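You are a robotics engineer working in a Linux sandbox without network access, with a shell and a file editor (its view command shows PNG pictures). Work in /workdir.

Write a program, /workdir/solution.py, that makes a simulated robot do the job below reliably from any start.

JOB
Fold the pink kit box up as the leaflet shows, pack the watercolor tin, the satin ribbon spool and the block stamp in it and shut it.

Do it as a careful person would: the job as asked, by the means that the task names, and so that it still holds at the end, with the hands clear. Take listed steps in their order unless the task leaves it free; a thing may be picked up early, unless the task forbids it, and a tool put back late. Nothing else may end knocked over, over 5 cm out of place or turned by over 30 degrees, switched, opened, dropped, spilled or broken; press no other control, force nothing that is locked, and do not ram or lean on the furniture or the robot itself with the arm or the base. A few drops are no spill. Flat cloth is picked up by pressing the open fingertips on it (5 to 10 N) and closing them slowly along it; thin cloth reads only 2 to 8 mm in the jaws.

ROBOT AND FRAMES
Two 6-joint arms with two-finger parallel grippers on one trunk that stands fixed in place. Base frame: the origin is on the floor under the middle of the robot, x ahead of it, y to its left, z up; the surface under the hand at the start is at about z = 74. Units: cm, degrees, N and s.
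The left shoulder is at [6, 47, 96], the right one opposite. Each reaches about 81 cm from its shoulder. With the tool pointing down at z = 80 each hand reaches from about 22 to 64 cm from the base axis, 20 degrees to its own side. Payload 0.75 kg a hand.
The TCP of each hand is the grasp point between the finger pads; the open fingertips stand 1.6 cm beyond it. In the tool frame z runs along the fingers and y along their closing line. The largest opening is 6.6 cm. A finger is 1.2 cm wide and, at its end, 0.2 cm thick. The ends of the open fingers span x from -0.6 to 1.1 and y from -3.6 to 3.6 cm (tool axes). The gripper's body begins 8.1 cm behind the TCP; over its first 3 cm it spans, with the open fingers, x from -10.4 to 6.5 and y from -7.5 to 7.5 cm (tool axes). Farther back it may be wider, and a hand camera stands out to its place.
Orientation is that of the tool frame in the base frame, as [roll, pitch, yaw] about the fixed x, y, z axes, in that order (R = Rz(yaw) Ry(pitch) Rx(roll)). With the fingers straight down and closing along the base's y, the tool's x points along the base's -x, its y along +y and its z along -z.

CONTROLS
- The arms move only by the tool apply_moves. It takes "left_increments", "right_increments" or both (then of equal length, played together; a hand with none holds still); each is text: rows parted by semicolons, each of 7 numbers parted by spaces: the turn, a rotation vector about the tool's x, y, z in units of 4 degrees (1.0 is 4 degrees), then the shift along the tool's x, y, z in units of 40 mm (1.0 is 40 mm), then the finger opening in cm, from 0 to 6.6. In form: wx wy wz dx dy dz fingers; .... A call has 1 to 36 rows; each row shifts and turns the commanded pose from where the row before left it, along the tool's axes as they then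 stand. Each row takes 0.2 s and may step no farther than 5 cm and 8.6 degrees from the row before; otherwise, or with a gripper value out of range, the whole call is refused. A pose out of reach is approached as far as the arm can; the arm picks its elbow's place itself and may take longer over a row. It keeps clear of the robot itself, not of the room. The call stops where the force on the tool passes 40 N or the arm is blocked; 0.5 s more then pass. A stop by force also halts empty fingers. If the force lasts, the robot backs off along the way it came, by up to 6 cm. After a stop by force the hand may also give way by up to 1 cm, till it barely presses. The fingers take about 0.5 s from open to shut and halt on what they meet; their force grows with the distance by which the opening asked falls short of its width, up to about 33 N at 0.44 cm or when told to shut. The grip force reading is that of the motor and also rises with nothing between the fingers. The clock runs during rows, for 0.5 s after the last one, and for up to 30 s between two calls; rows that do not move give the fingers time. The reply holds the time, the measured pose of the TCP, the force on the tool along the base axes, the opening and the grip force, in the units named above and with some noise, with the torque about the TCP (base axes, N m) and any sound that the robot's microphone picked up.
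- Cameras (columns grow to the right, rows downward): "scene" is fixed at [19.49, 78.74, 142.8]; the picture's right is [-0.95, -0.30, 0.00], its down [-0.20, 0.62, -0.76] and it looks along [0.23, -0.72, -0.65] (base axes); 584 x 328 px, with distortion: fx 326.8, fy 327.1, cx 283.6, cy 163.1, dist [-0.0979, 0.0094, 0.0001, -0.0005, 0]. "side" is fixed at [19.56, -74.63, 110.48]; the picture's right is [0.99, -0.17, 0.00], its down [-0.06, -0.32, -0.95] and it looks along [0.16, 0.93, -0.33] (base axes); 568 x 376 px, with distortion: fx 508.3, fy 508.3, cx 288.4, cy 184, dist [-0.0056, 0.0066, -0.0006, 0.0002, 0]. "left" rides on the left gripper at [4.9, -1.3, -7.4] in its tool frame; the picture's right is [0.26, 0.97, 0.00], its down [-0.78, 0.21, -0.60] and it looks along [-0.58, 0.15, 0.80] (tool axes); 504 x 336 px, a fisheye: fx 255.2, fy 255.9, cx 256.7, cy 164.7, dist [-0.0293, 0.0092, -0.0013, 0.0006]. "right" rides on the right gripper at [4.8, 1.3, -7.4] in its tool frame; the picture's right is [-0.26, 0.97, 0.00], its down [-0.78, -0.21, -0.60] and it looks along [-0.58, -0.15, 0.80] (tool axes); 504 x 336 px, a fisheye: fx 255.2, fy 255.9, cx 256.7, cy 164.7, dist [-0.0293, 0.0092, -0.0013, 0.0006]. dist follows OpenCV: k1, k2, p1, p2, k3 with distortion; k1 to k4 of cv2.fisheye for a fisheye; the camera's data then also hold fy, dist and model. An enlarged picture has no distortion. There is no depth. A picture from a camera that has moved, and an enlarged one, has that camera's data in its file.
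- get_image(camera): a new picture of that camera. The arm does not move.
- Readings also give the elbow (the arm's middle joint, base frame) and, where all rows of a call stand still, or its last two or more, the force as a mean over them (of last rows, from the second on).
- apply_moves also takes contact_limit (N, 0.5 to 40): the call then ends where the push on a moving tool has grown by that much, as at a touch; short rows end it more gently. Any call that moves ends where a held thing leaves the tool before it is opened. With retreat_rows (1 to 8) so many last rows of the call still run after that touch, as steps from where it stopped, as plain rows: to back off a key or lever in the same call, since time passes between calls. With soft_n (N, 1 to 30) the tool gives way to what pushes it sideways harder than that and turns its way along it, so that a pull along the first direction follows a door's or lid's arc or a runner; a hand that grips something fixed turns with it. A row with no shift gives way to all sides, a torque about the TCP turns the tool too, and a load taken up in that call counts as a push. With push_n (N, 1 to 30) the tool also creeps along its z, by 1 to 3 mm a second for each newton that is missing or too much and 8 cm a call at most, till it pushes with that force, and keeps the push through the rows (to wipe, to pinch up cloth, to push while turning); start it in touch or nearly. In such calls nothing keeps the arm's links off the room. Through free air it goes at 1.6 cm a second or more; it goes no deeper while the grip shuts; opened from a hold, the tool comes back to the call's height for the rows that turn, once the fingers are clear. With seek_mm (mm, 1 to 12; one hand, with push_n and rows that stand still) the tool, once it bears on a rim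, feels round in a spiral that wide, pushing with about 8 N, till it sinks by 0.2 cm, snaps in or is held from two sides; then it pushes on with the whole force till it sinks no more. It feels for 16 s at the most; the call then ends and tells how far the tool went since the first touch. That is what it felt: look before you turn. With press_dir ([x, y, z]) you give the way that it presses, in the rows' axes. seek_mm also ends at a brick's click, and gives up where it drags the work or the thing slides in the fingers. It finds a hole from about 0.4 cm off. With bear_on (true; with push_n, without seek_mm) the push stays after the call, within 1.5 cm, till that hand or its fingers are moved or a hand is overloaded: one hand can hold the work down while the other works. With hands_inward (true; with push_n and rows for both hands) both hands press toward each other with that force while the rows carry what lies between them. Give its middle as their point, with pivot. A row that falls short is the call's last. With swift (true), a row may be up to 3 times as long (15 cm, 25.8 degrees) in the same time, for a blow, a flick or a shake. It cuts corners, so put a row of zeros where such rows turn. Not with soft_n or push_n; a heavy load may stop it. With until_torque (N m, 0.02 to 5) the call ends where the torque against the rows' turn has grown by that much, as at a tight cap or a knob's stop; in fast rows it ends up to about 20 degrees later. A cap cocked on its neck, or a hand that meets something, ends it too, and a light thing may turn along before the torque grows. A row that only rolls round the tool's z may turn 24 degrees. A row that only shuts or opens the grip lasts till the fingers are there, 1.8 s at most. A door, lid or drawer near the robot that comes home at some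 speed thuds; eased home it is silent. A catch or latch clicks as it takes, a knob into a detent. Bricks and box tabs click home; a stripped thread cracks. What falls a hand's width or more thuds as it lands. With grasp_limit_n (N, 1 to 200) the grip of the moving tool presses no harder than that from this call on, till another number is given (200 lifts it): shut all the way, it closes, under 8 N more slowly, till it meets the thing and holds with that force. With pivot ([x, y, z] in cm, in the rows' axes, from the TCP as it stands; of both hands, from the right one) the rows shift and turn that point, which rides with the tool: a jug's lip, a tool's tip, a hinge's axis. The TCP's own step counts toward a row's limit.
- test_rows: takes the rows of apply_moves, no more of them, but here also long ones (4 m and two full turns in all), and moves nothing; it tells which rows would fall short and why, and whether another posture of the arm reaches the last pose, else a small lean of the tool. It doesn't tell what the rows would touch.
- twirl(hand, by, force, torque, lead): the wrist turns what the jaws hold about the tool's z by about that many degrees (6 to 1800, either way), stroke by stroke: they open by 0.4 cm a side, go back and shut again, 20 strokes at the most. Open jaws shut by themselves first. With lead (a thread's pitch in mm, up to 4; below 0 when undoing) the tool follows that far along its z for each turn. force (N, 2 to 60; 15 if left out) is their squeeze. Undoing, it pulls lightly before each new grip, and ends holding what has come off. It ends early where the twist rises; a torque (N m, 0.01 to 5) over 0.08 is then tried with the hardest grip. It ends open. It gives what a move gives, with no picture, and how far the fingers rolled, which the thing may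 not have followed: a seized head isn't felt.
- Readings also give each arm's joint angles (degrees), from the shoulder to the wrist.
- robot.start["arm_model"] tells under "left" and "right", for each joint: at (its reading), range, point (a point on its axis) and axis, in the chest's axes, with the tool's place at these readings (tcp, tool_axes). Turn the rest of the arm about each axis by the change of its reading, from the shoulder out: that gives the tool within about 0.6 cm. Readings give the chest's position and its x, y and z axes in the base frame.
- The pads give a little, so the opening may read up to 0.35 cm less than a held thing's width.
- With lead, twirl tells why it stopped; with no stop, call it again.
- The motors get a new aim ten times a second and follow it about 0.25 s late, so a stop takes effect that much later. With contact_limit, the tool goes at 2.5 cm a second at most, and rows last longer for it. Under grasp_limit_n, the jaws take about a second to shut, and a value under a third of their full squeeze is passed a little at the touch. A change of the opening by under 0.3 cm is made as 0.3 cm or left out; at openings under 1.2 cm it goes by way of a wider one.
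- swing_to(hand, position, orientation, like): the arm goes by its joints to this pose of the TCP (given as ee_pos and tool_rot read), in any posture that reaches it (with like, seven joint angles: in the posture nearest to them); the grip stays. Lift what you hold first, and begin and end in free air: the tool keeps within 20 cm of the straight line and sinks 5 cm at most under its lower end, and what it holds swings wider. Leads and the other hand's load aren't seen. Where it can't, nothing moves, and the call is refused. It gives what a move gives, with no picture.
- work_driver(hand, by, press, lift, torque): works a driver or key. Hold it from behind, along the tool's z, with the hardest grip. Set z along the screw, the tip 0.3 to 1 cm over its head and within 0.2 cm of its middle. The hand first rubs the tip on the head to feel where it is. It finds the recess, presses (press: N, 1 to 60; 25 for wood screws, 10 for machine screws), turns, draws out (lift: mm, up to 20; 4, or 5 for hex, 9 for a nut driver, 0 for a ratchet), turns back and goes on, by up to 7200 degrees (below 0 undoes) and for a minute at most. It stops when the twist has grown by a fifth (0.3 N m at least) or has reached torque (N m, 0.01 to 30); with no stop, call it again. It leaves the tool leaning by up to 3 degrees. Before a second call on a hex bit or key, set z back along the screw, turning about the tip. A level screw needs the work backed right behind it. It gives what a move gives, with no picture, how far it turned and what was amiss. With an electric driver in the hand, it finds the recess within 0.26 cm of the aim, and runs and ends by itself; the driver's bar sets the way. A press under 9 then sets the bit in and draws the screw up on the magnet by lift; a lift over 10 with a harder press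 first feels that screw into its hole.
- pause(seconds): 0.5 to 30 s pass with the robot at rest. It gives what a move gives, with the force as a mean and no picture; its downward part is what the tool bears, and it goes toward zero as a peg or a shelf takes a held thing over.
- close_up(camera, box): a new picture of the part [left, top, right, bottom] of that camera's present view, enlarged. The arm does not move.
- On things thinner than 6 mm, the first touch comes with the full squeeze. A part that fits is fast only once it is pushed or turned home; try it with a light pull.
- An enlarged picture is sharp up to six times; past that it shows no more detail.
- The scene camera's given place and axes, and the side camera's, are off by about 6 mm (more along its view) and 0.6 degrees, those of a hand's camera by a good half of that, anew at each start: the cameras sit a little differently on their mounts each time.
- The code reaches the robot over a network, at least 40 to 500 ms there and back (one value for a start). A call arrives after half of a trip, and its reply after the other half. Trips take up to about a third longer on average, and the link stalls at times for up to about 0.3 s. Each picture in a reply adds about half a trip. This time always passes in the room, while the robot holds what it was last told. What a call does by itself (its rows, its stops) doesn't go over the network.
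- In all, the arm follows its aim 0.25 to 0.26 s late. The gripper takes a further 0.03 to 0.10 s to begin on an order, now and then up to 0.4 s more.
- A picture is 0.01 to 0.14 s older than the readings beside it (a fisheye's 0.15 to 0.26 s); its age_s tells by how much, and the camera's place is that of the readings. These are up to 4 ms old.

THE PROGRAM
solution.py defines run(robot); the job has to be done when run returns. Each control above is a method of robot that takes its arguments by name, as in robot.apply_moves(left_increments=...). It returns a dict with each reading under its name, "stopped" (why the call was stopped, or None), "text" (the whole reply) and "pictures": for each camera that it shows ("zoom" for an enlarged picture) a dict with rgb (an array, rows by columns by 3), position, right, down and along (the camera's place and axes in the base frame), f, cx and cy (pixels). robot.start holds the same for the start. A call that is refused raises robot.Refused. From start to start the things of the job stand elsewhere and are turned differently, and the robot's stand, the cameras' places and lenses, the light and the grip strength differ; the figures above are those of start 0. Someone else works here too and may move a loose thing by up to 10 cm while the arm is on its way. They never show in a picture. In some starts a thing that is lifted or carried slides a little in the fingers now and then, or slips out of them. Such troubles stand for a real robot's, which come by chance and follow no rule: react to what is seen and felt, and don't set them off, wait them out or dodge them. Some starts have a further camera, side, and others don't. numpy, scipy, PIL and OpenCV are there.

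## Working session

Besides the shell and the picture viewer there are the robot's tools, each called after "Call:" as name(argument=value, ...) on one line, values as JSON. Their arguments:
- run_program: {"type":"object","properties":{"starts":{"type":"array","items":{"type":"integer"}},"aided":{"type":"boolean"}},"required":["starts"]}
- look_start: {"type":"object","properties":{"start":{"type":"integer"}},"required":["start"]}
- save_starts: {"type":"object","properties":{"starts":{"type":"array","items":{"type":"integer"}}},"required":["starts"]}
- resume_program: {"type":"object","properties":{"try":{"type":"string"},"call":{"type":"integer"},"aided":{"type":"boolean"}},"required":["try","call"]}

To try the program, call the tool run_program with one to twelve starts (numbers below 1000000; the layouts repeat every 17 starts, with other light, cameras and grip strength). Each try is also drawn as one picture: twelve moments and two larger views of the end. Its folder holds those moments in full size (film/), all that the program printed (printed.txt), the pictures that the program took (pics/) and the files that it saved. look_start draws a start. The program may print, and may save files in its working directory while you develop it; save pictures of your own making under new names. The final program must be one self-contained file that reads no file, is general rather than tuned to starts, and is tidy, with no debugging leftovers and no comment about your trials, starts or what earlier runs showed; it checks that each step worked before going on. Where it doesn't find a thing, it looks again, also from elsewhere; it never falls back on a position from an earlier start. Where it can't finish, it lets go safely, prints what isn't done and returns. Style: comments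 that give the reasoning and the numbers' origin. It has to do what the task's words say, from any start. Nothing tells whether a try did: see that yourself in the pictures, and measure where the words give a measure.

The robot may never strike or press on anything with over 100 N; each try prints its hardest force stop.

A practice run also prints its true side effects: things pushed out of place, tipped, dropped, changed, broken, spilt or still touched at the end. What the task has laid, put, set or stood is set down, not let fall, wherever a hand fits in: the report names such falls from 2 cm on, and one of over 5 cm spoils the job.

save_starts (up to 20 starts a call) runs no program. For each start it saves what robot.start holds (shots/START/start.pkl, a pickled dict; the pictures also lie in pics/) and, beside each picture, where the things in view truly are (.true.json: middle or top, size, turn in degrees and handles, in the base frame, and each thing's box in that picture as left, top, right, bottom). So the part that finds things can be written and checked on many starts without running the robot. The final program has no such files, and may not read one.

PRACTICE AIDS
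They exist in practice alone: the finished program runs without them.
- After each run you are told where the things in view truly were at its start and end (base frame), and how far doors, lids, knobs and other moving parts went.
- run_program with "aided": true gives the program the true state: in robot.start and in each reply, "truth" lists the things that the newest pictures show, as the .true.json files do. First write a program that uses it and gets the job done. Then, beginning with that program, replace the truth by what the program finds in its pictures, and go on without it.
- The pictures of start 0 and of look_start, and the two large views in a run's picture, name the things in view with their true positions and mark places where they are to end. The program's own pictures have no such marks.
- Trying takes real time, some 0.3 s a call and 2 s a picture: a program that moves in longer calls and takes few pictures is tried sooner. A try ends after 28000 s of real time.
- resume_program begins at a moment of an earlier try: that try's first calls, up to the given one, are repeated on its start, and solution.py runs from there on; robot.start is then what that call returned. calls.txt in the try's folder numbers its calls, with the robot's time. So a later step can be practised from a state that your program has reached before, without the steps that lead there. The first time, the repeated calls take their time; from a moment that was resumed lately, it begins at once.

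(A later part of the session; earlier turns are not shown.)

```bash
cd /workdir; for d in runs/090_*; do echo == $d; grep -E "Trouble|STOP|punched|MARK|pinch|!!" $d/log.txt | cut -c1-200 | head -60; done
```

```text
== runs/090_start34
MARK look_round call 48 t=88.2 box [34.3, 12.3, 74.1] 0.0 tilt 0 
MARK make_ready call 121 t=209.3 box [39.3, 5.6, 74.2] 0.0 tilt 0 
   . pinch sideR 5.42 box [37.6, 5.5, 74.1] 1.0 tilt 0 sideR=10.1
   . pinch sideR 5.9 box [37.5, 5.5, 74.1] 0.0 tilt 0 sideR=49.1
   . pinch sideL 6.34 box [41.4, 5.4, 74.1] 1.0 tilt 0 sideL=40.9
   . pinch inner 6.28 box [41.4, 6.3, 74.2] 1.0 tilt 0 rim=8.9 inner=38.6
MARK break_creases call 201 t=365.6 box [41.2, 5.7, 74.2] 1.0 tilt 0 
MARK sides call 238 t=460.2 box [40.2, 5.2, 74.2] 0.0 tilt 0 
MARK front_ears call 259 t=527.6 box [40.1, 5.0, 74.1] -1.0 tilt 0 
   punched    90.5 65.2 24.7 tab [-0.73  6.53] tip [ 0.01 -6.49  6.58] gap 0.0 Fz 13.5
   punched    90.4 65.8 24.6 tab [-0.74  6.48] tip [ 0.01 -6.49  6.57] gap 0.0 Fz 13.9
   [271] STOP stopped in row 8 (right hand): the held thing left the tool; the commanded pose is now the [-1.5, 1.6, 2.4] [-3.5, -2.9, 2.5]
MARK front_wall call 281 t=608.9 box [40.0, 5.0, 74.2] -1.0 tilt 0 frontearL=89.6 sideR=91.2 frontearR=89.6 front=89.6 rim=86.6 inner=92.8
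MARK back_ears call 306 t=676.6 box [39.8, 5.1, 74.2] 0.0 tilt 0 
MARK bend_lid_parts call 335 t=787.2 box [39.9, 5.2, 74.1] -1.0 tilt 0 
MARK crease_wings call 348 t=833.2 box [39.8, 4.5, 74.1] -3.0 tilt 0 
MARK open_for_packing call 374 t=887.3 box [39.5, -3.1, 74.1] 0.0 tilt 0 
MARK fill call 431 t=999.2 box [39.7, -3.2, 74.1] 1.0 tilt 0 
   see[458] 0.88 [39.5, -3.5] 1.0 err [-0.18 -0.37  0.12]  !! backearL 84 not 90, wingL 81 not 90, wingR 90 not 97
MARK shut call 458 t=1067.2 box [39.5, -3.5, 74.1] 1.0 tilt 0 
== runs/090_start46
MARK look_round call 48 t=76.5 box [39.3, 3.6, 74.1] 22.0 tilt 0 
MARK make_ready call 92 t=129.4 box [39.2, 4.8, 74.2] 1.0 tilt 0 
   . pinch sideR 6.01 box [37.2, 4.8, 74.1] 2.0 tilt 0 sideR=38.5
   . pinch sideL 6.26 box [42.1, 5.3, 74.1] 2.0 tilt 0 sideL=40.6
   . pinch inner 6.3 box [42.0, 6.6, 74.2] 2.0 tilt 0 rim=9.9 inner=37.7
MARK break_creases call 146 t=225.2 box [41.8, 6.1, 74.2] 2.0 tilt 0 
MARK sides call 183 t=311.6 box [39.9, 4.7, 74.2] 1.0 tilt 0 
MARK front_ears call 204 t=374.8 box [39.9, 4.7, 74.1] 1.0 tilt 0 
   punched    90.5 66.1 23.6 tab [-0.73  6.54] tip [ 0.08 -6.86  6.64] gap 0.0 Fz 15.6
   punched    90.4 67.5 23.6 tab [-0.74  6.39] tip [ 0.08 -6.86  6.62] gap 0.0 Fz 16.4
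   [220] STOP stopped in row 7 (right hand): the held thing left the tool; the commanded pose is now the [-1.0, 0.0, 1.9] [-0.7, -0.1, 1.1]
MARK front_wall call 230 t=456.9 box [39.8, 4.7, 74.2] 0.0 tilt 0 frontearL=89.6 sideR=91.2 frontearR=89.6 front=89.6 rim=81.9 inner=97.4
MARK back_ears call 255 t=520.9 box [40.0, 4.5, 74.2] 0.0 tilt 0 
MARK bend_lid_parts call 284 t=628.2 box [39.9, 4.6, 74.1] 0.0 tilt 0 
MARK crease_wings call 298 t=674.4 box [39.9, 4.2, 74.1] -1.0 tilt 0 
MARK open_for_packing call 318 t=716.5 box [39.4, -3.7, 74.1] 0.0 tilt 0 
MARK fill call 370 t=808.6 box [39.3, -3.7, 74.1] 0.0 tilt 0 
MARK shut call 398 t=873.6 box [39.0, -4.1, 74.1] 1.0 tilt 0 
== runs/090_start54
MARK look_round call 48 t=101.5 box [39.8, 20.7, 74.1] -6.0 tilt 0 
MARK make_ready call 121 t=243.1 box [38.8, 5.3, 74.2] -1.0 tilt 0 
   . pinch sideR 5.98 box [36.9, 5.4, 74.1] 0.0 tilt 0 sideR=38.6
   . pinch sideL 6.3 box [41.6, 5.2, 74.1] 1.0 tilt 0 sideL=40.9
   . pinch inner 6.12 box [41.7, 6.6, 74.2] 1.0 tilt 0 rim=7.4 inner=39.6
MARK break_creases call 175 t=361.1 box [41.7, 6.4, 74.2] 1.0 tilt 0 
MARK sides call 212 t=464.9 box [39.9, 5.0, 74.2] 0.0 tilt 0 
MARK front_ears call 233 t=533.9 box [39.9, 5.0, 74.1] 0.0 tilt 0 
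   punched    90.6 64.1 25.1 tab [-0.73  6.61] tip [-0.01 -6.65  6.66] gap 0.0 Fz 15.8
   punched    90.5 66.1 25.0 tab [-0.73  6.39] tip [-0.01 -6.65  6.63] gap 0.0 Fz 15.4
   [246] STOP stopped in row 10 (right hand): the held thing left the tool; the commanded pose is now th [-2.8, 1.8, 2.2] [-3.6, -2.7, 2.2]
MARK front_wall call 254 t=617.2 box [39.9, 5.0, 74.2] 0.0 tilt 0 frontearL=89.6 sideR=91.2 front=89.6 rim=81.7 inner=97.6
MARK back_ears call 279 t=689.0 box [39.9, 4.9, 74.2] 0.0 tilt 0 
MARK bend_lid_parts call 308 t=807.2 box [40.1, 4.8, 74.1] -1.0 tilt 0 
   see[321] 0.73 [40.1, 4.7] -1.0 err [ 0.36  0.11 -0.22] wingL=94.7 !! wingL 89 not 95
MARK crease_wings call 321 t=855.7 box [40.1, 4.7, 74.2] -1.0 tilt 0 
MARK open_for_packing call 341 t=905.2 box [39.2, -3.7, 74.1] 1.0 tilt 0 
MARK fill call 392 t=1020.8 box [39.5, -3.7, 74.1] 1.0 tilt 0 
   see[419] 0.85 [39.3, -4.0] 1.0 err [0.44 0.11 0.2 ] wingL=94.0 !! rim 84 not 89, inner 96 not 90
MARK shut call 419 t=1093.1 box [39.3, -4.0, 74.1] 1.0 tilt 0 
== runs/090_start57
MARK look_round call 48 t=91.7 box [44.5, 13.3, 74.1] 38.0 tilt 0 
MARK make_ready call 142 t=265.1 box [39.1, 4.7, 74.2] 2.0 tilt 0 
   . pinch sideR 5.34 box [37.3, 4.7, 74.1] 2.0 tilt 0 
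   . pinch sideR 5.97 box [36.1, 4.7, 74.1] 2.0 tilt 0 sideR=37.8
   . pinch sideL 6.33 box [40.7, 4.8, 74.1] 1.0 tilt 0 sideL=40.8
   . pinch inner 6.24 box [40.7, 5.9, 74.2] 1.0 tilt 0 rim=8.5 inner=39.1
MARK break_creases call 222 t=429.5 box [40.6, 5.3, 74.2] 1.0 tilt 0 
MARK sides call 259 t=527.4 box [39.3, 4.7, 74.2] 0.0 tilt 0 
MARK front_ears call 280 t=594.2 box [39.2, 4.7, 74.1] 0.0 tilt 0 
   punched    90.4 64.2 24.7 tab [-0.75  6.66] tip [-0.09 -6.44  6.65] gap 0.0 Fz 14.0
   punched    90.4 67.3 23.2 tab [-0.74  6.46] tip [-0.09 -6.43  6.61] gap 0.0 Fz 13.9
   [293] STOP stopped in row 8 (right hand): the held thing left the tool; the commanded pose is now the [1.2, -0.5, 2.2] [0.9, 2.1, 1.3]
MARK front_wall call 303 t=678.4 box [39.2, 4.7, 74.2] 0.0 tilt 0 sideL=90.0 frontearL=89.6 frontearR=89.6 front=89.6 rim=89.3 inner=90.0
   see[308] 0.92 [39.2, 4.7] 0.0 err [ 0.76  0.23 -0.35]  !! rim 84 not 89, inner 95 not 90
   see[321] 0.90 [39.2, 4.5] -1.0 err [0.79 0.2  0.63]  !! rim 84 not 90
   see[327] 0.93 [39.2, 4.5] 0.0 err [ 0.76  0.19 -0.23] backearR=88.8 !! rim 84 not 90
   see[334] 0.94 [39.3, 4.4] -1.0 err [0.75 0.21 0.28] backearL=88.5 !! rim 84 not 90
MARK back_ears call 334 t=772.8 box [39.3, 4.4, 74.2] -1.0 tilt 0 
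   see[344] 0.82 [39.4, 4.5] -1.0 err [ 0.78  0.31 -0.3 ] back=36.7 flap=1.4 !! rim 84 not 90
   see[350] 0.78 [39.5, 4.5] -1.0 err [ 0.71  0.29 -0.25] lid=-0.7 wingL=61.1 !! rim 84 not 90
   see[356] 0.80 [39.4, 4.6] -1.0 err [0.77 0.18 0.  ] lid=-0.5 wingR=61.0 !! rim 84 not 90
   see[363] 0.79 [39.4, 4.6] -1.0 err [ 0.77  0.17 -0.05] flap=57.3 !! rim 84 not 90
MARK bend_lid_parts call 363 t=888.1 box [39.4, 4.6, 74.1] -1.0 tilt 0 
   see[370] 0.78 [39.4, 4.5] -1.0 err [0.73 0.27 0.03] rim=90.0 wingR=99.8 !! rim 84 not 90
   see[376] 0.83 [39.4, 4.5] -2.0 err [0.78 0.25 0.4 ] wingL=93.2 !! rim 84 not 90, inner 95 not 90
MARK crease_wings call 376 t=935.0 box [39.4, 4.5, 74.2] -2.0 tilt 0 
   see[386] 0.81 [39.2, 4.4] -1.0 err [0.82 0.26 0.09] lid=0.2 !! rim 84 not 90, inner 95 not 90
   see[391] 0.81 [38.6, -3.9] 0.0 err [0.85 0.37 0.16] back=37.8 !! rim 84 not 90
   see[396] 0.81 [38.6, -3.9] 0.0 err [0.83 0.31 0.19] rim=89.1 !! rim 84 not 89, inner 95 not 90
MARK open_for_packing call 396 t=981.4 box [38.6, -3.9, 74.1] 0.0 tilt 0 
   see[409] 0.82 [38.6, -3.9] 0.0 err [0.82 0.33 0.26]  !! rim 84 not 89, inner 95 not 90
   see[428] 0.86 [38.7, -3.9] 0.0 err [0.74 0.37 0.3 ]  !! rim 84 not 89, inner 95 not 90
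   see[445] 0.86 [38.7, -3.9] 0.0 err [0.74 0.36 0.3 ]  !! rim 84 not 89, inner 95 not 90
MARK fill call 450 t=1093.4 box [38.7, -3.9, 74.1] 0.0 tilt 0 
   see[454] 0.88 [38.7, -3.9] 0.0 err [0.72 0.36 0.24]  !! rim 84 not 89, inner 95 not 90
   see[477] 0.82 [38.5, -3.8] 0.0 err [0.74 0.34 0.55] lid=93.7 flap=86.1 !! rim 84 not 89, inner 95 not 90
MARK shut call 477 t=1163.5 box [38.5, -3.8, 74.1] 0.0 tilt 0 
== runs/090_start58
MARK look_round call 48 t=96.3 box [41.5, 5.9, 74.1] 18.0 tilt 0 
MARK make_ready call 92 t=165.0 box [39.7, 5.2, 74.2] 2.0 tilt 0 
   . pinch sideR 5.28 box [38.0, 5.1, 74.1] 2.0 tilt 0 
   . pinch sideR 6.0 box [36.9, 5.1, 74.1] 1.0 tilt 0 sideR=38.4
   . pinch sideL 6.33 box [41.4, 5.1, 74.1] 1.0 tilt 0 sideL=41.2
   . pinch inner 6.3 box [41.2, 6.4, 74.2] 2.0 tilt 0 rim=9.8 inner=37.7
MARK break_creases call 172 t=333.2 box [41.3, 5.9, 74.2] 2.0 tilt 0 
MARK sides call 209 t=434.6 box [40.0, 5.0, 74.2] 2.0 tilt 0 
MARK front_ears call 230 t=503.2 box [39.9, 5.1, 74.1] 2.0 tilt 0 
   punched    90.5 65.2 23.8 tab [-0.73  6.63] tip [-0.2  -6.77  6.61] gap 0.0 Fz 16.3
   punched    90.4 66.6 23.8 tab [-0.74  6.47] tip [-0.2  -6.77  6.59] gap 0.0 Fz 16.3
   [244] STOP stopped in row 31 (right hand): the held thing left the tool; the commanded pose is now th [0.9, 0.6, 2.5] [-4.8, -6.3, -0.5]
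   [249] STOP stopped in row 8 (right hand): the force on the tool passed its limit at 40 N (the reading [-0.3, -0.6, 2.3] [-3.0, -4.0, 1.3]
Trouble: a move was stopped: stopped in row 8 (right hand): the force on the tool passed its limit at 40 N (the readings are from after the stop); the commanded pose is now the measured one
   see[262] 0.88 [39.5, 5.1] 1.0 err [ 0.05 -0.13 -0.09]  !! front 116 not 90, rim 36 not 81, inner 23 not 98
   see[267] 0.84 [39.5, 5.1] 1.0 err [ 0.04 -0.14 -0.13]  !! front 115 not 90, rim 37 not 81, inner 25 not 98
   see[273] 0.85 [39.5, 5.1] 1.0 err [ 0.04 -0.13 -0.14]  !! frontearL 84 not 90, frontearR 84 not 90, front 115 not 90, rim 37 not 81, inner 24 not 98
MARK front_wall call 280 t=654.3 box [39.4, 5.1, 74.2] 1.0 tilt 0 rim=83.9 inner=95.4
MARK back_ears call 303 t=723.4 box [39.5, 4.9, 74.2] 1.0 tilt 0 
MARK bend_lid_parts call 332 t=838.2 box [39.6, 4.8, 74.1] 0.0 tilt 0 
   see[339] 0.74 [38.7, 4.1] 4.0 err [ 0.09 -0.32 -0.71] rim=84.7 wingR=93.8 !! flap 63 not 57
MARK crease_wings call 345 t=886.8 box [39.0, 4.0, 74.1] 1.0 tilt 0 
   see[376] 0.57 [39.1, -4.4] -1.0 err [0.4  1.06 0.94]  !! flap 65 not 57
MARK open_for_packing call 383 t=955.6 box [39.1, -4.4, 74.1] -1.0 tilt 0 
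MARK fill call 444 t=1093.0 box [39.1, -4.4, 74.1] -1.0 tilt 0 
   see[468] 0.87 [39.0, -4.3] 0.0 err [ 0.08 -0.29 -0.74]  !! backearL 84 not 90, wingL 84 not 92
MARK shut call 468 t=1160.1 box [39.0, -4.3, 74.1] 0.0 tilt 0 
== runs/090_start61
MARK look_round call 48 t=76.8 box [41.7, 11.7, 74.1] -2.0 tilt 0 
MARK make_ready call 124 t=179.8 box [39.0, 4.9, 74.2] 0.0 tilt 0 
   . pinch sideR 5.46 box [37.1, 4.9, 74.1] 0.0 tilt 0 sideR=11.0
   . pinch sideR 5.8 box [36.9, 5.0, 74.1] 0.0 tilt 0 sideR=50.9
   . pinch sideL 6.3 box [41.7, 5.0, 74.1] 1.0 tilt 0 sideL=40.8
   . pinch inner 6.24 box [41.7, 6.6, 74.2] 1.0 tilt 0 rim=9.3 inner=38.3
MARK break_creases call 204 t=314.0 box [41.9, 5.7, 74.2] 1.0 tilt 0 
MARK sides call 241 t=397.4 box [40.1, 4.8, 74.2] 0.0 tilt 0 
MARK front_ears call 262 t=459.9 box [40.0, 4.7, 74.1] 0.0 tilt 0 
   punched    90.4 68.5 23.2 tab [-0.74  6.31] tip [-0.02 -6.5   6.57] gap 0.0 Fz 15.4
   punched    90.4 69.8 22.6 tab [-0.73  6.22] tip [-0.02 -6.49  6.55] gap 0.0 Fz 14.7
   [278] STOP stopped in row 7 (right hand): the held thing left the tool; the commanded pose is now the [-2.2, 2.1, 2.1] [2.9, 2.7, 1.0]
MARK front_wall call 291 t=547.6 box [40.0, 4.7, 74.2] -1.0 tilt 0 sideL=90.1 frontearL=89.6 frontearR=89.6 front=89.6 rim=88.7 inner=90.7
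MARK back_ears call 316 t=610.9 box [40.1, 4.7, 74.2] -1.0 tilt 0 
   see[326] 0.83 [40.0, 4.5] -1.0 err [0.27 0.25 0.16] back=35.9 flap=1.4 !! rim 84 not 89
   see[332] 0.86 [40.0, 4.5] -1.0 err [0.24 0.23 0.02] lid=-0.2 wingL=60.5 !! rim 84 not 89
   see[338] 0.84 [40.0, 4.5] -1.0 err [0.22 0.24 0.18] lid=-0.6 wingR=60.4 !! rim 84 not 89
   see[345] 0.82 [40.0, 4.5] -1.0 err [ 0.21  0.26 -0.03] lid=-1.3 flap=56.9 !! rim 84 not 89
MARK bend_lid_parts call 345 t=715.5 box [40.0, 4.5, 74.2] -1.0 tilt 0 
   see[353] 0.84 [40.0, 4.5] -1.0 err [0.18 0.23 0.06] wingR=99.7 !! rim 84 not 89
   see[359] 0.86 [40.0, 4.5] -1.0 err [ 0.2   0.21 -0.08] wingL=94.5 !! rim 84 not 90
MARK crease_wings call 359 t=760.6 box [40.0, 4.5, 74.2] -1.0 tilt 0 
   see[369] 0.89 [39.9, 4.4] -1.0 err [ 0.31  0.26 -0.18] lid=0.2 !! rim 84 not 90
   see[374] 0.94 [39.1, -3.5] 0.0 err [0.33 0.22 0.37] back=37.2 !! rim 84 not 90
MARK open_for_packing call 379 t=800.1 box [39.1, -3.5, 74.1] 0.0 tilt 0 
MARK fill call 430 t=888.1 box [39.4, -3.4, 74.1] 0.0 tilt 0 
MARK shut call 457 t=949.8 box [39.2, -3.5, 74.1] 1.0 tilt 0 
```

```bash
cd /workdir; cp -r src keep/src_090; cat build.sh go.sh; cat src/a_base.py src/b_model.py
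```

```text
#!/bin/bash
# usage: build.sh [dev files...]   (no arguments: the final program)
cd /workdir; if [ $# -gt 0 ]; then cat src/*.py dev/hook.py "$@" > solution.py; else cat src/*.py > solution.py; fi
python3 -m py_compile solution.py && rm -rf __pycache__
#!/bin/bash
# go.sh "devfiles" [run mark|- -] [to]: builds a staged experiment and dry-runs it (NODRY=1 skips that)
cd /workdir
if [ "$2" = "-" ] || [ -z "$2" ]; then F=None; else F="('$2', '$3')"; fi
if [ -z "$4" ]; then T=None; else T="'$4'"; fi
echo "FROM = $F; TO = $T; SNAPS = '$SNAPS'; CAM = '${CAM:-scene}'; KEEP = ${KEEP:-1}" > dev/cfg.py; ./build.sh dev/cfg.py $1 && { [ -n "$NODRY" ] || python3 dev/dry.py ${START:-7}; }
[ "$F" != None ] && grep "MARK $3 " runs/$2/printed.txt runs/$2/log.txt -hs | cut -c1-40; true
import copy
import math
import re
from collections import Counter
from itertools import product

import numpy as np
import cv2
from scipy.spatial.transform import Rotation
from scipy.optimize import least_squares
from scipy.ndimage import map_coordinates


# ---------------------------------------------------------------- geometry (cm, degrees)

def vec(*x):
    return np.array(x, float)


def unit(v):
    v = np.asarray(v, float)
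    return v / max(np.linalg.norm(v), 1e-12)


def rot(axis, deg):
    return cv2.Rodrigues(unit(axis) * np.radians(deg))[0]


def rotvec(R):
    return np.degrees(Rotation.from_matrix(R).as_rotvec())


def from_rotvec(w):
    return cv2.Rodrigues(np.radians(np.asarray(w, float)))[0]


def frame(R=None, p=(0, 0, 0)):
    T = np.eye(4)
    if R is not None:
        T[:3, :3] = R
    T[:3, 3] = p
    return T


def inv(T):
    return frame(T[:3, :3].T, -T[:3, :3].T @ T[:3, 3])


def apply(T, pts):
    return np.asarray(pts, float) @ T[:3, :3].T + T[:3, 3]


def turn_about(point, axis, deg):
    R = rot(axis, deg)
    return frame(R, np.asarray(point, float) - R @ point)


def twist(x):
    """Frame from a shift (x[:3]) and a rotation vector (x[3:6])."""
    return frame(from_rotvec(x[3:6]), x[:3])


def untwist(T):
    return np.r_[T[:3, 3], rotvec(T[:3, :3])]


def blend(A, B, s):
    w = rotvec(A[:3, :3].T @ B[:3, :3])
    return frame(A[:3, :3] @ from_rotvec(w * s), A[:3, 3] + s * (B[:3, 3] - A[:3, 3]))


def gap_between(A, B):
    """Distance and angle between two poses."""
    return np.linalg.norm(A[:3, 3] - B[:3, 3]), np.linalg.norm(rotvec(A[:3, :3].T @ B[:3, :3]))


def shifted(T, d):
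    return frame(T[:3, :3], T[:3, 3] + d)


def flat_pose(x, y, z, yaw):
    return frame(rot(Z, yaw), (x, y, z))


def yaw_of(T):
    return np.degrees(np.arctan2(T[1, 0], T[0, 0]))


def wrap(deg, period=360.0):
    return (deg + period / 2) % period - period / 2


X, Y, Z = np.eye(3)


# ---------------------------------------------------------------- cameras

class Picture:
    """A picture with its lens; pose takes camera axes (right, down, along) to the base frame."""

    def __init__(self, data):
        self.rgb = np.asarray(data["rgb"])
        self.h, self.w = self.rgb.shape[:2]
        u, _, vt = np.linalg.svd(np.array([data["right"], data["down"], data["along"]], float).T)
        self.pose = frame(u @ vt, data["position"])
        self.f = vec(data["f"], data.get("fy", data["f"]))
        self.c = vec(data["cx"], data["cy"])
        self.fisheye = data.get("model") == "fisheye"
        self.dist = np.array(data["dist"], float) if data.get("dist") is not None else None

    def project(self, pts, pose=None):
        """Pixels of points; those behind the lens or past its valid field land far outside."""
        P = apply(inv(self.pose if pose is None else pose), pts)
        rho = np.maximum(np.hypot(P[..., 0], P[..., 1]), 1e-9)
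        theta = np.arctan2(rho, P[..., 2])
        if self.fisheye:
            k, t2 = self.dist, theta ** 2
            xy = P[..., :2] * (theta * (1 + t2 * (k[0] + t2 * (k[1] + t2 * (k[2] + t2 * k[3])))) / rho)[..., None]
        else:
            xy = P[..., :2] / np.maximum(P[..., 2:], 1e-3)
            if self.dist is not None:
                xy = self._distort(np.clip(xy, -1.6, 1.6))
        return np.where((theta < 1.4)[..., None], xy * self.f + self.c, -1e4)

    def _distort(self, xy):
        k1, k2, p1, p2, k3 = self.dist
        x, y = xy[..., 0], xy[..., 1]
        r2 = x * x + y * y
        g = 1 + r2 * (k1 + r2 * (k2 + r2 * k3))
        return np.stack([x * g + 2 * p1 * x * y + p2 * (r2 + 2 * x * x),
                         y * g + p1 * (r2 + 2 * y * y) + 2 * p2 * x * y], -1)

    def rays(self, px, pose=None):
        xy = (np.asarray(px, float) - self.c) / self.f
        if self.fisheye:
            rho = np.maximum(np.hypot(xy[..., 0], xy[..., 1]), 1e-9)
            k, theta = self.dist, rho.copy()
            for _ in range(8):
                t2 = theta ** 2
                theta = rho / (1 + t2 * (k[0] + t2 * (k[1] + t2 * (k[2] + t2 * k[3]))))
            d = np.concatenate([xy * (np.sin(theta) / rho)[..., None], np.cos(theta)[..., None]], -1)
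        else:
            und = xy.copy()
            if self.dist is not None:
                for _ in range(12):
                    und += xy - self._distort(und)
            d = np.concatenate([und, np.ones_like(und[..., :1])], -1)
            d /= np.linalg.norm(d, axis=-1, keepdims=True)
        return d @ (self.pose if pose is None else pose)[:3, :3].T

    def inside(self, px, margin=2):
        return ((px[..., 0] >= margin) & (px[..., 0] <= self.w - 1 - margin) &
                (px[..., 1] >= margin) & (px[..., 1] <= self.h - 1 - margin))


# ---------------------------------------------------------------- arm kinematics

class Chain:
    """The six working joints of an arm (the model's third joint is fixed), in the base frame."""
    USED = [0, 1, 3, 4, 5, 6]

    def __init__(self, start, side):
        m = start["arm_model"][side]
        chest = frame(np.array(start["chest axes"], float).T, start["chest position"])
        self.q0 = np.array(m["at"], float)[self.USED]
        self.lo, self.hi = np.array(m["range"], float)[self.USED].T
        self.points = apply(chest, np.array(m["point"], float)[self.USED])
        self.axes = np.array([unit(chest[:3, :3] @ m["axis"][i]) for i in self.USED])
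        u, _, vt = np.linalg.svd(np.array(m["tool_axes"], float).T)
        self.tool0 = chest @ frame(u @ vt, m["tcp"])

    def links(self, q):
        """Tool pose, and each joint's point and axis."""
        T, points, axes = np.eye(4), [], []
        for p, a, d in zip(self.points, self.axes, np.asarray(q) - self.q0):
            points.append(apply(T, p))
            axes.append(T[:3, :3] @ a)
            T = T @ turn_about(p, a, d)
        return T @ self.tool0, np.array(points), np.array(axes)

    def fk(self, q):
        return self.links(q)[0]

    def jacobian(self, q):
        """Tool pose and its change (cm, degrees; base axes) for a degree of each joint."""
        T, points, axes = self.links(q)
        return T, np.vstack([np.radians(np.cross(axes, T[:3, 3] - points)).T, axes.T])

    def ik(self, goal, q, steps=30):
        """Joints nearest to q that reach goal, and the remaining miss (cm; a degree counts 0.2)."""
        q = np.array(q, float)
        weight = vec(1, 1, 1, 0.2, 0.2, 0.2)
        for _ in range(steps):
            T, J = self.jacobian(q)
            e = weight * np.r_[goal[:3, 3] - T[:3, 3], rotvec(goal[:3, :3] @ T[:3, :3].T)]
            if np.linalg.norm(e) < 2e-3:
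                break
            J = J * weight[:, None]
            dq = np.linalg.solve(J.T @ J + 1e-5 * np.eye(6), J.T @ e)
            q = np.clip(q + dq / max(1.0, np.abs(dq).max() / 20), self.lo, self.hi)
        return q, np.linalg.norm(e)


# ---------------------------------------------------------------- the kit box
# Box frame: origin in the middle of the floor panel, in the board's middle plane; x (u) across
# the blank, y (v) toward the lid, z up. Sizes are those of the die-cut, measured on the flat blank.

HALF = 0.14                    # half the board's thickness
SIDE_U, WALL_V, EAR_V, HEIGHT = 8.65, 7.65, 7.33, 6.3
LID_U, LID_LEN, ROLL = 8.22, 14.3, 0.67


class Panel:
    """Outline in the flat blank, starting with the two ends of the hinge; cut lists the free edges."""

    def __init__(self, parent, hinge, axis, outline, creases=()):
        self.parent, self.hinge, self.axis = parent, vec(*hinge, 0), np.asarray(axis, float)
        self.outline = np.array(outline, float)
        self.cut = [i for i in range(1, len(outline)) if i not in creases]


def make_panels():
    def mirrored(half):
        return [(-half[0][0], half[0][1])] + half + [(-u, v) for u, v in half[:0:-1]]

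    top = WALL_V + HEIGHT
    p = {"floor": Panel(None, (0, 0), Z, mirrored([(SIDE_U, -WALL_V), (SIDE_U, WALL_V)]), (1, 2, 3))}
    for s, n in ((-1, "L"), (1, "R")):
        p["side" + n] = Panel("floor", (s * SIDE_U, 0), -s * Y, [
            (s * SIDE_U, -EAR_V), (s * SIDE_U, EAR_V), (s * 14.88, EAR_V), (s * 14.88, -EAR_V)], (1, 3))
        for e, m in ((-1, "front"), (1, "back")):
            p[m + "ear" + n] = Panel("side" + n, (s * 11.8, e * EAR_V), e * X, [(s * u, e * v) for u, v in [
                (8.92, EAR_V), (14.72, EAR_V), (14.72, 11.3), (13.72, 13.22), (8.92, 13.22)]])
    p["front"] = Panel("floor", (0, -WALL_V), -X, mirrored([(8.72, -WALL_V), (8.72, -top)]), (2,))
    p["rim"] = Panel("front", (0, -top), -X, mirrored([(8.35, -top), (8.35, -top - ROLL)]), (2,))
    p["inner"] = Panel("rim", (0, -top - ROLL), -X, mirrored([
        (8.35, -top - ROLL), (8.1, -20.6), (6.5, -20.6), (6.3, -20.87), (3.2, -20.87), (3.0, -20.6)]))
    p["back"] = Panel("floor", (0, WALL_V), X, mirrored([(8.62, WALL_V), (8.62, top)]), (2,))
    p["lid"] = Panel("back", (0, top), X, mirrored([(LID_U, top), (LID_U, top + LID_LEN)]), (1, 2, 3))
    for s, n in ((-1, "L"), (1, "R")):
        p["wing" + n] = Panel("lid", (s * LID_U, 21), -s * Y, [(s * u, v) for u, v in [
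            (LID_U, 14.63), (LID_U, 27.55), (13.65, 25.5), (13.65, 20.7), (12.6, 18.8), (11.4, 17.0),
            (10.25, 15.6), (9.1, 14.8)]])
    p["flap"] = Panel("lid", (0, top + LID_LEN), X, mirrored([(7.7, top + LID_LEN), (6.57, 33.7)]))
    return p


PANELS = make_panels()
HINGES = [n for n in PANELS if n != "floor"]


def panel_frames(angles):
    """For each panel the frame that takes flat-blank points to the box frame."""
    frames = {"floor": np.eye(4)}
    for n in HINGES:
        p = PANELS[n]
        frames[n] = frames[p.parent] @ turn_about(p.hinge, p.axis, angles[n])
    return frames


def in_polygon(poly, pts):
    x, y = pts[:, 0, None], pts[:, 1, None]
    a, b = poly, np.roll(poly, -1, 0)
    crossing = (a[:, 1] > y) != (b[:, 1] > y)
    at = a[:, 0] + (y - a[:, 1]) * (b[:, 0] - a[:, 0]) / np.where(b[:, 1] == a[:, 1], 1e-9, b[:, 1] - a[:, 1])
    return (crossing & (x < at)).sum(1) % 2 == 1


def first_panel(frames, origin, dirs):
    """Distance along each ray (box frame) to the first panel; infinite where it meets none."""
    best = np.full(len(dirs), np.inf)
    for n, p in PANELS.items():
        back = inv(frames[n])
        o, d = apply(back, origin), dirs @ back[:3, :3].T
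        t = (np.sign(o[2]) * HALF - o[2]) / np.where(np.abs(d[:, 2]) < 1e-6, 1e-6, d[:, 2])
        hit = (t > 0) & (t < best) & in_polygon(p.outline, o[:2] + d[:, :2] * t[:, None])
        best[hit] = t[hit]
    return best


def edge_samples(spacing=0.5):
    """Points along all edges: panel index, flat position, outward normal, and face (a cut edge
    has an entry for each of its two faces, -1 and 1; a crease has one, 0)."""
    out = []
    for i, p in enumerate(PANELS.values()):
        poly = p.outline
        turn = np.sign(np.sum(poly[:, 0] * np.roll(poly[:, 1], -1) - poly[:, 1] * np.roll(poly[:, 0], -1)))
        for k in range(len(poly)):
            a, b = poly[k], poly[(k + 1) % len(poly)]
            count = int(np.linalg.norm(b - a) / spacing)
            t = unit(b - a)
            out += [(i, *(a + (b - a) * (j + 0.5) / count), 0, turn * t[1], -turn * t[0], 0, face)
                    for j in range(count) for face in ((-1, 1) if k in p.cut else (0,))]
    a = np.array(out, float)
    return a[:, 0].astype(int), a[:, 1:4], a[:, 4:7], a[:, 7]


EDGE_PANEL, EDGE_POINT, EDGE_NORMAL, EDGE_FACE = edge_samples()


def place(frames, panel, pts):
    """Flat-blank points of the given panels in the box frame."""
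    T = np.array([frames[n] for n in PANELS])[panel]
    return np.einsum("nij,nj->ni", T[:, :3, :3], pts) + T[:, :3, 3]
```

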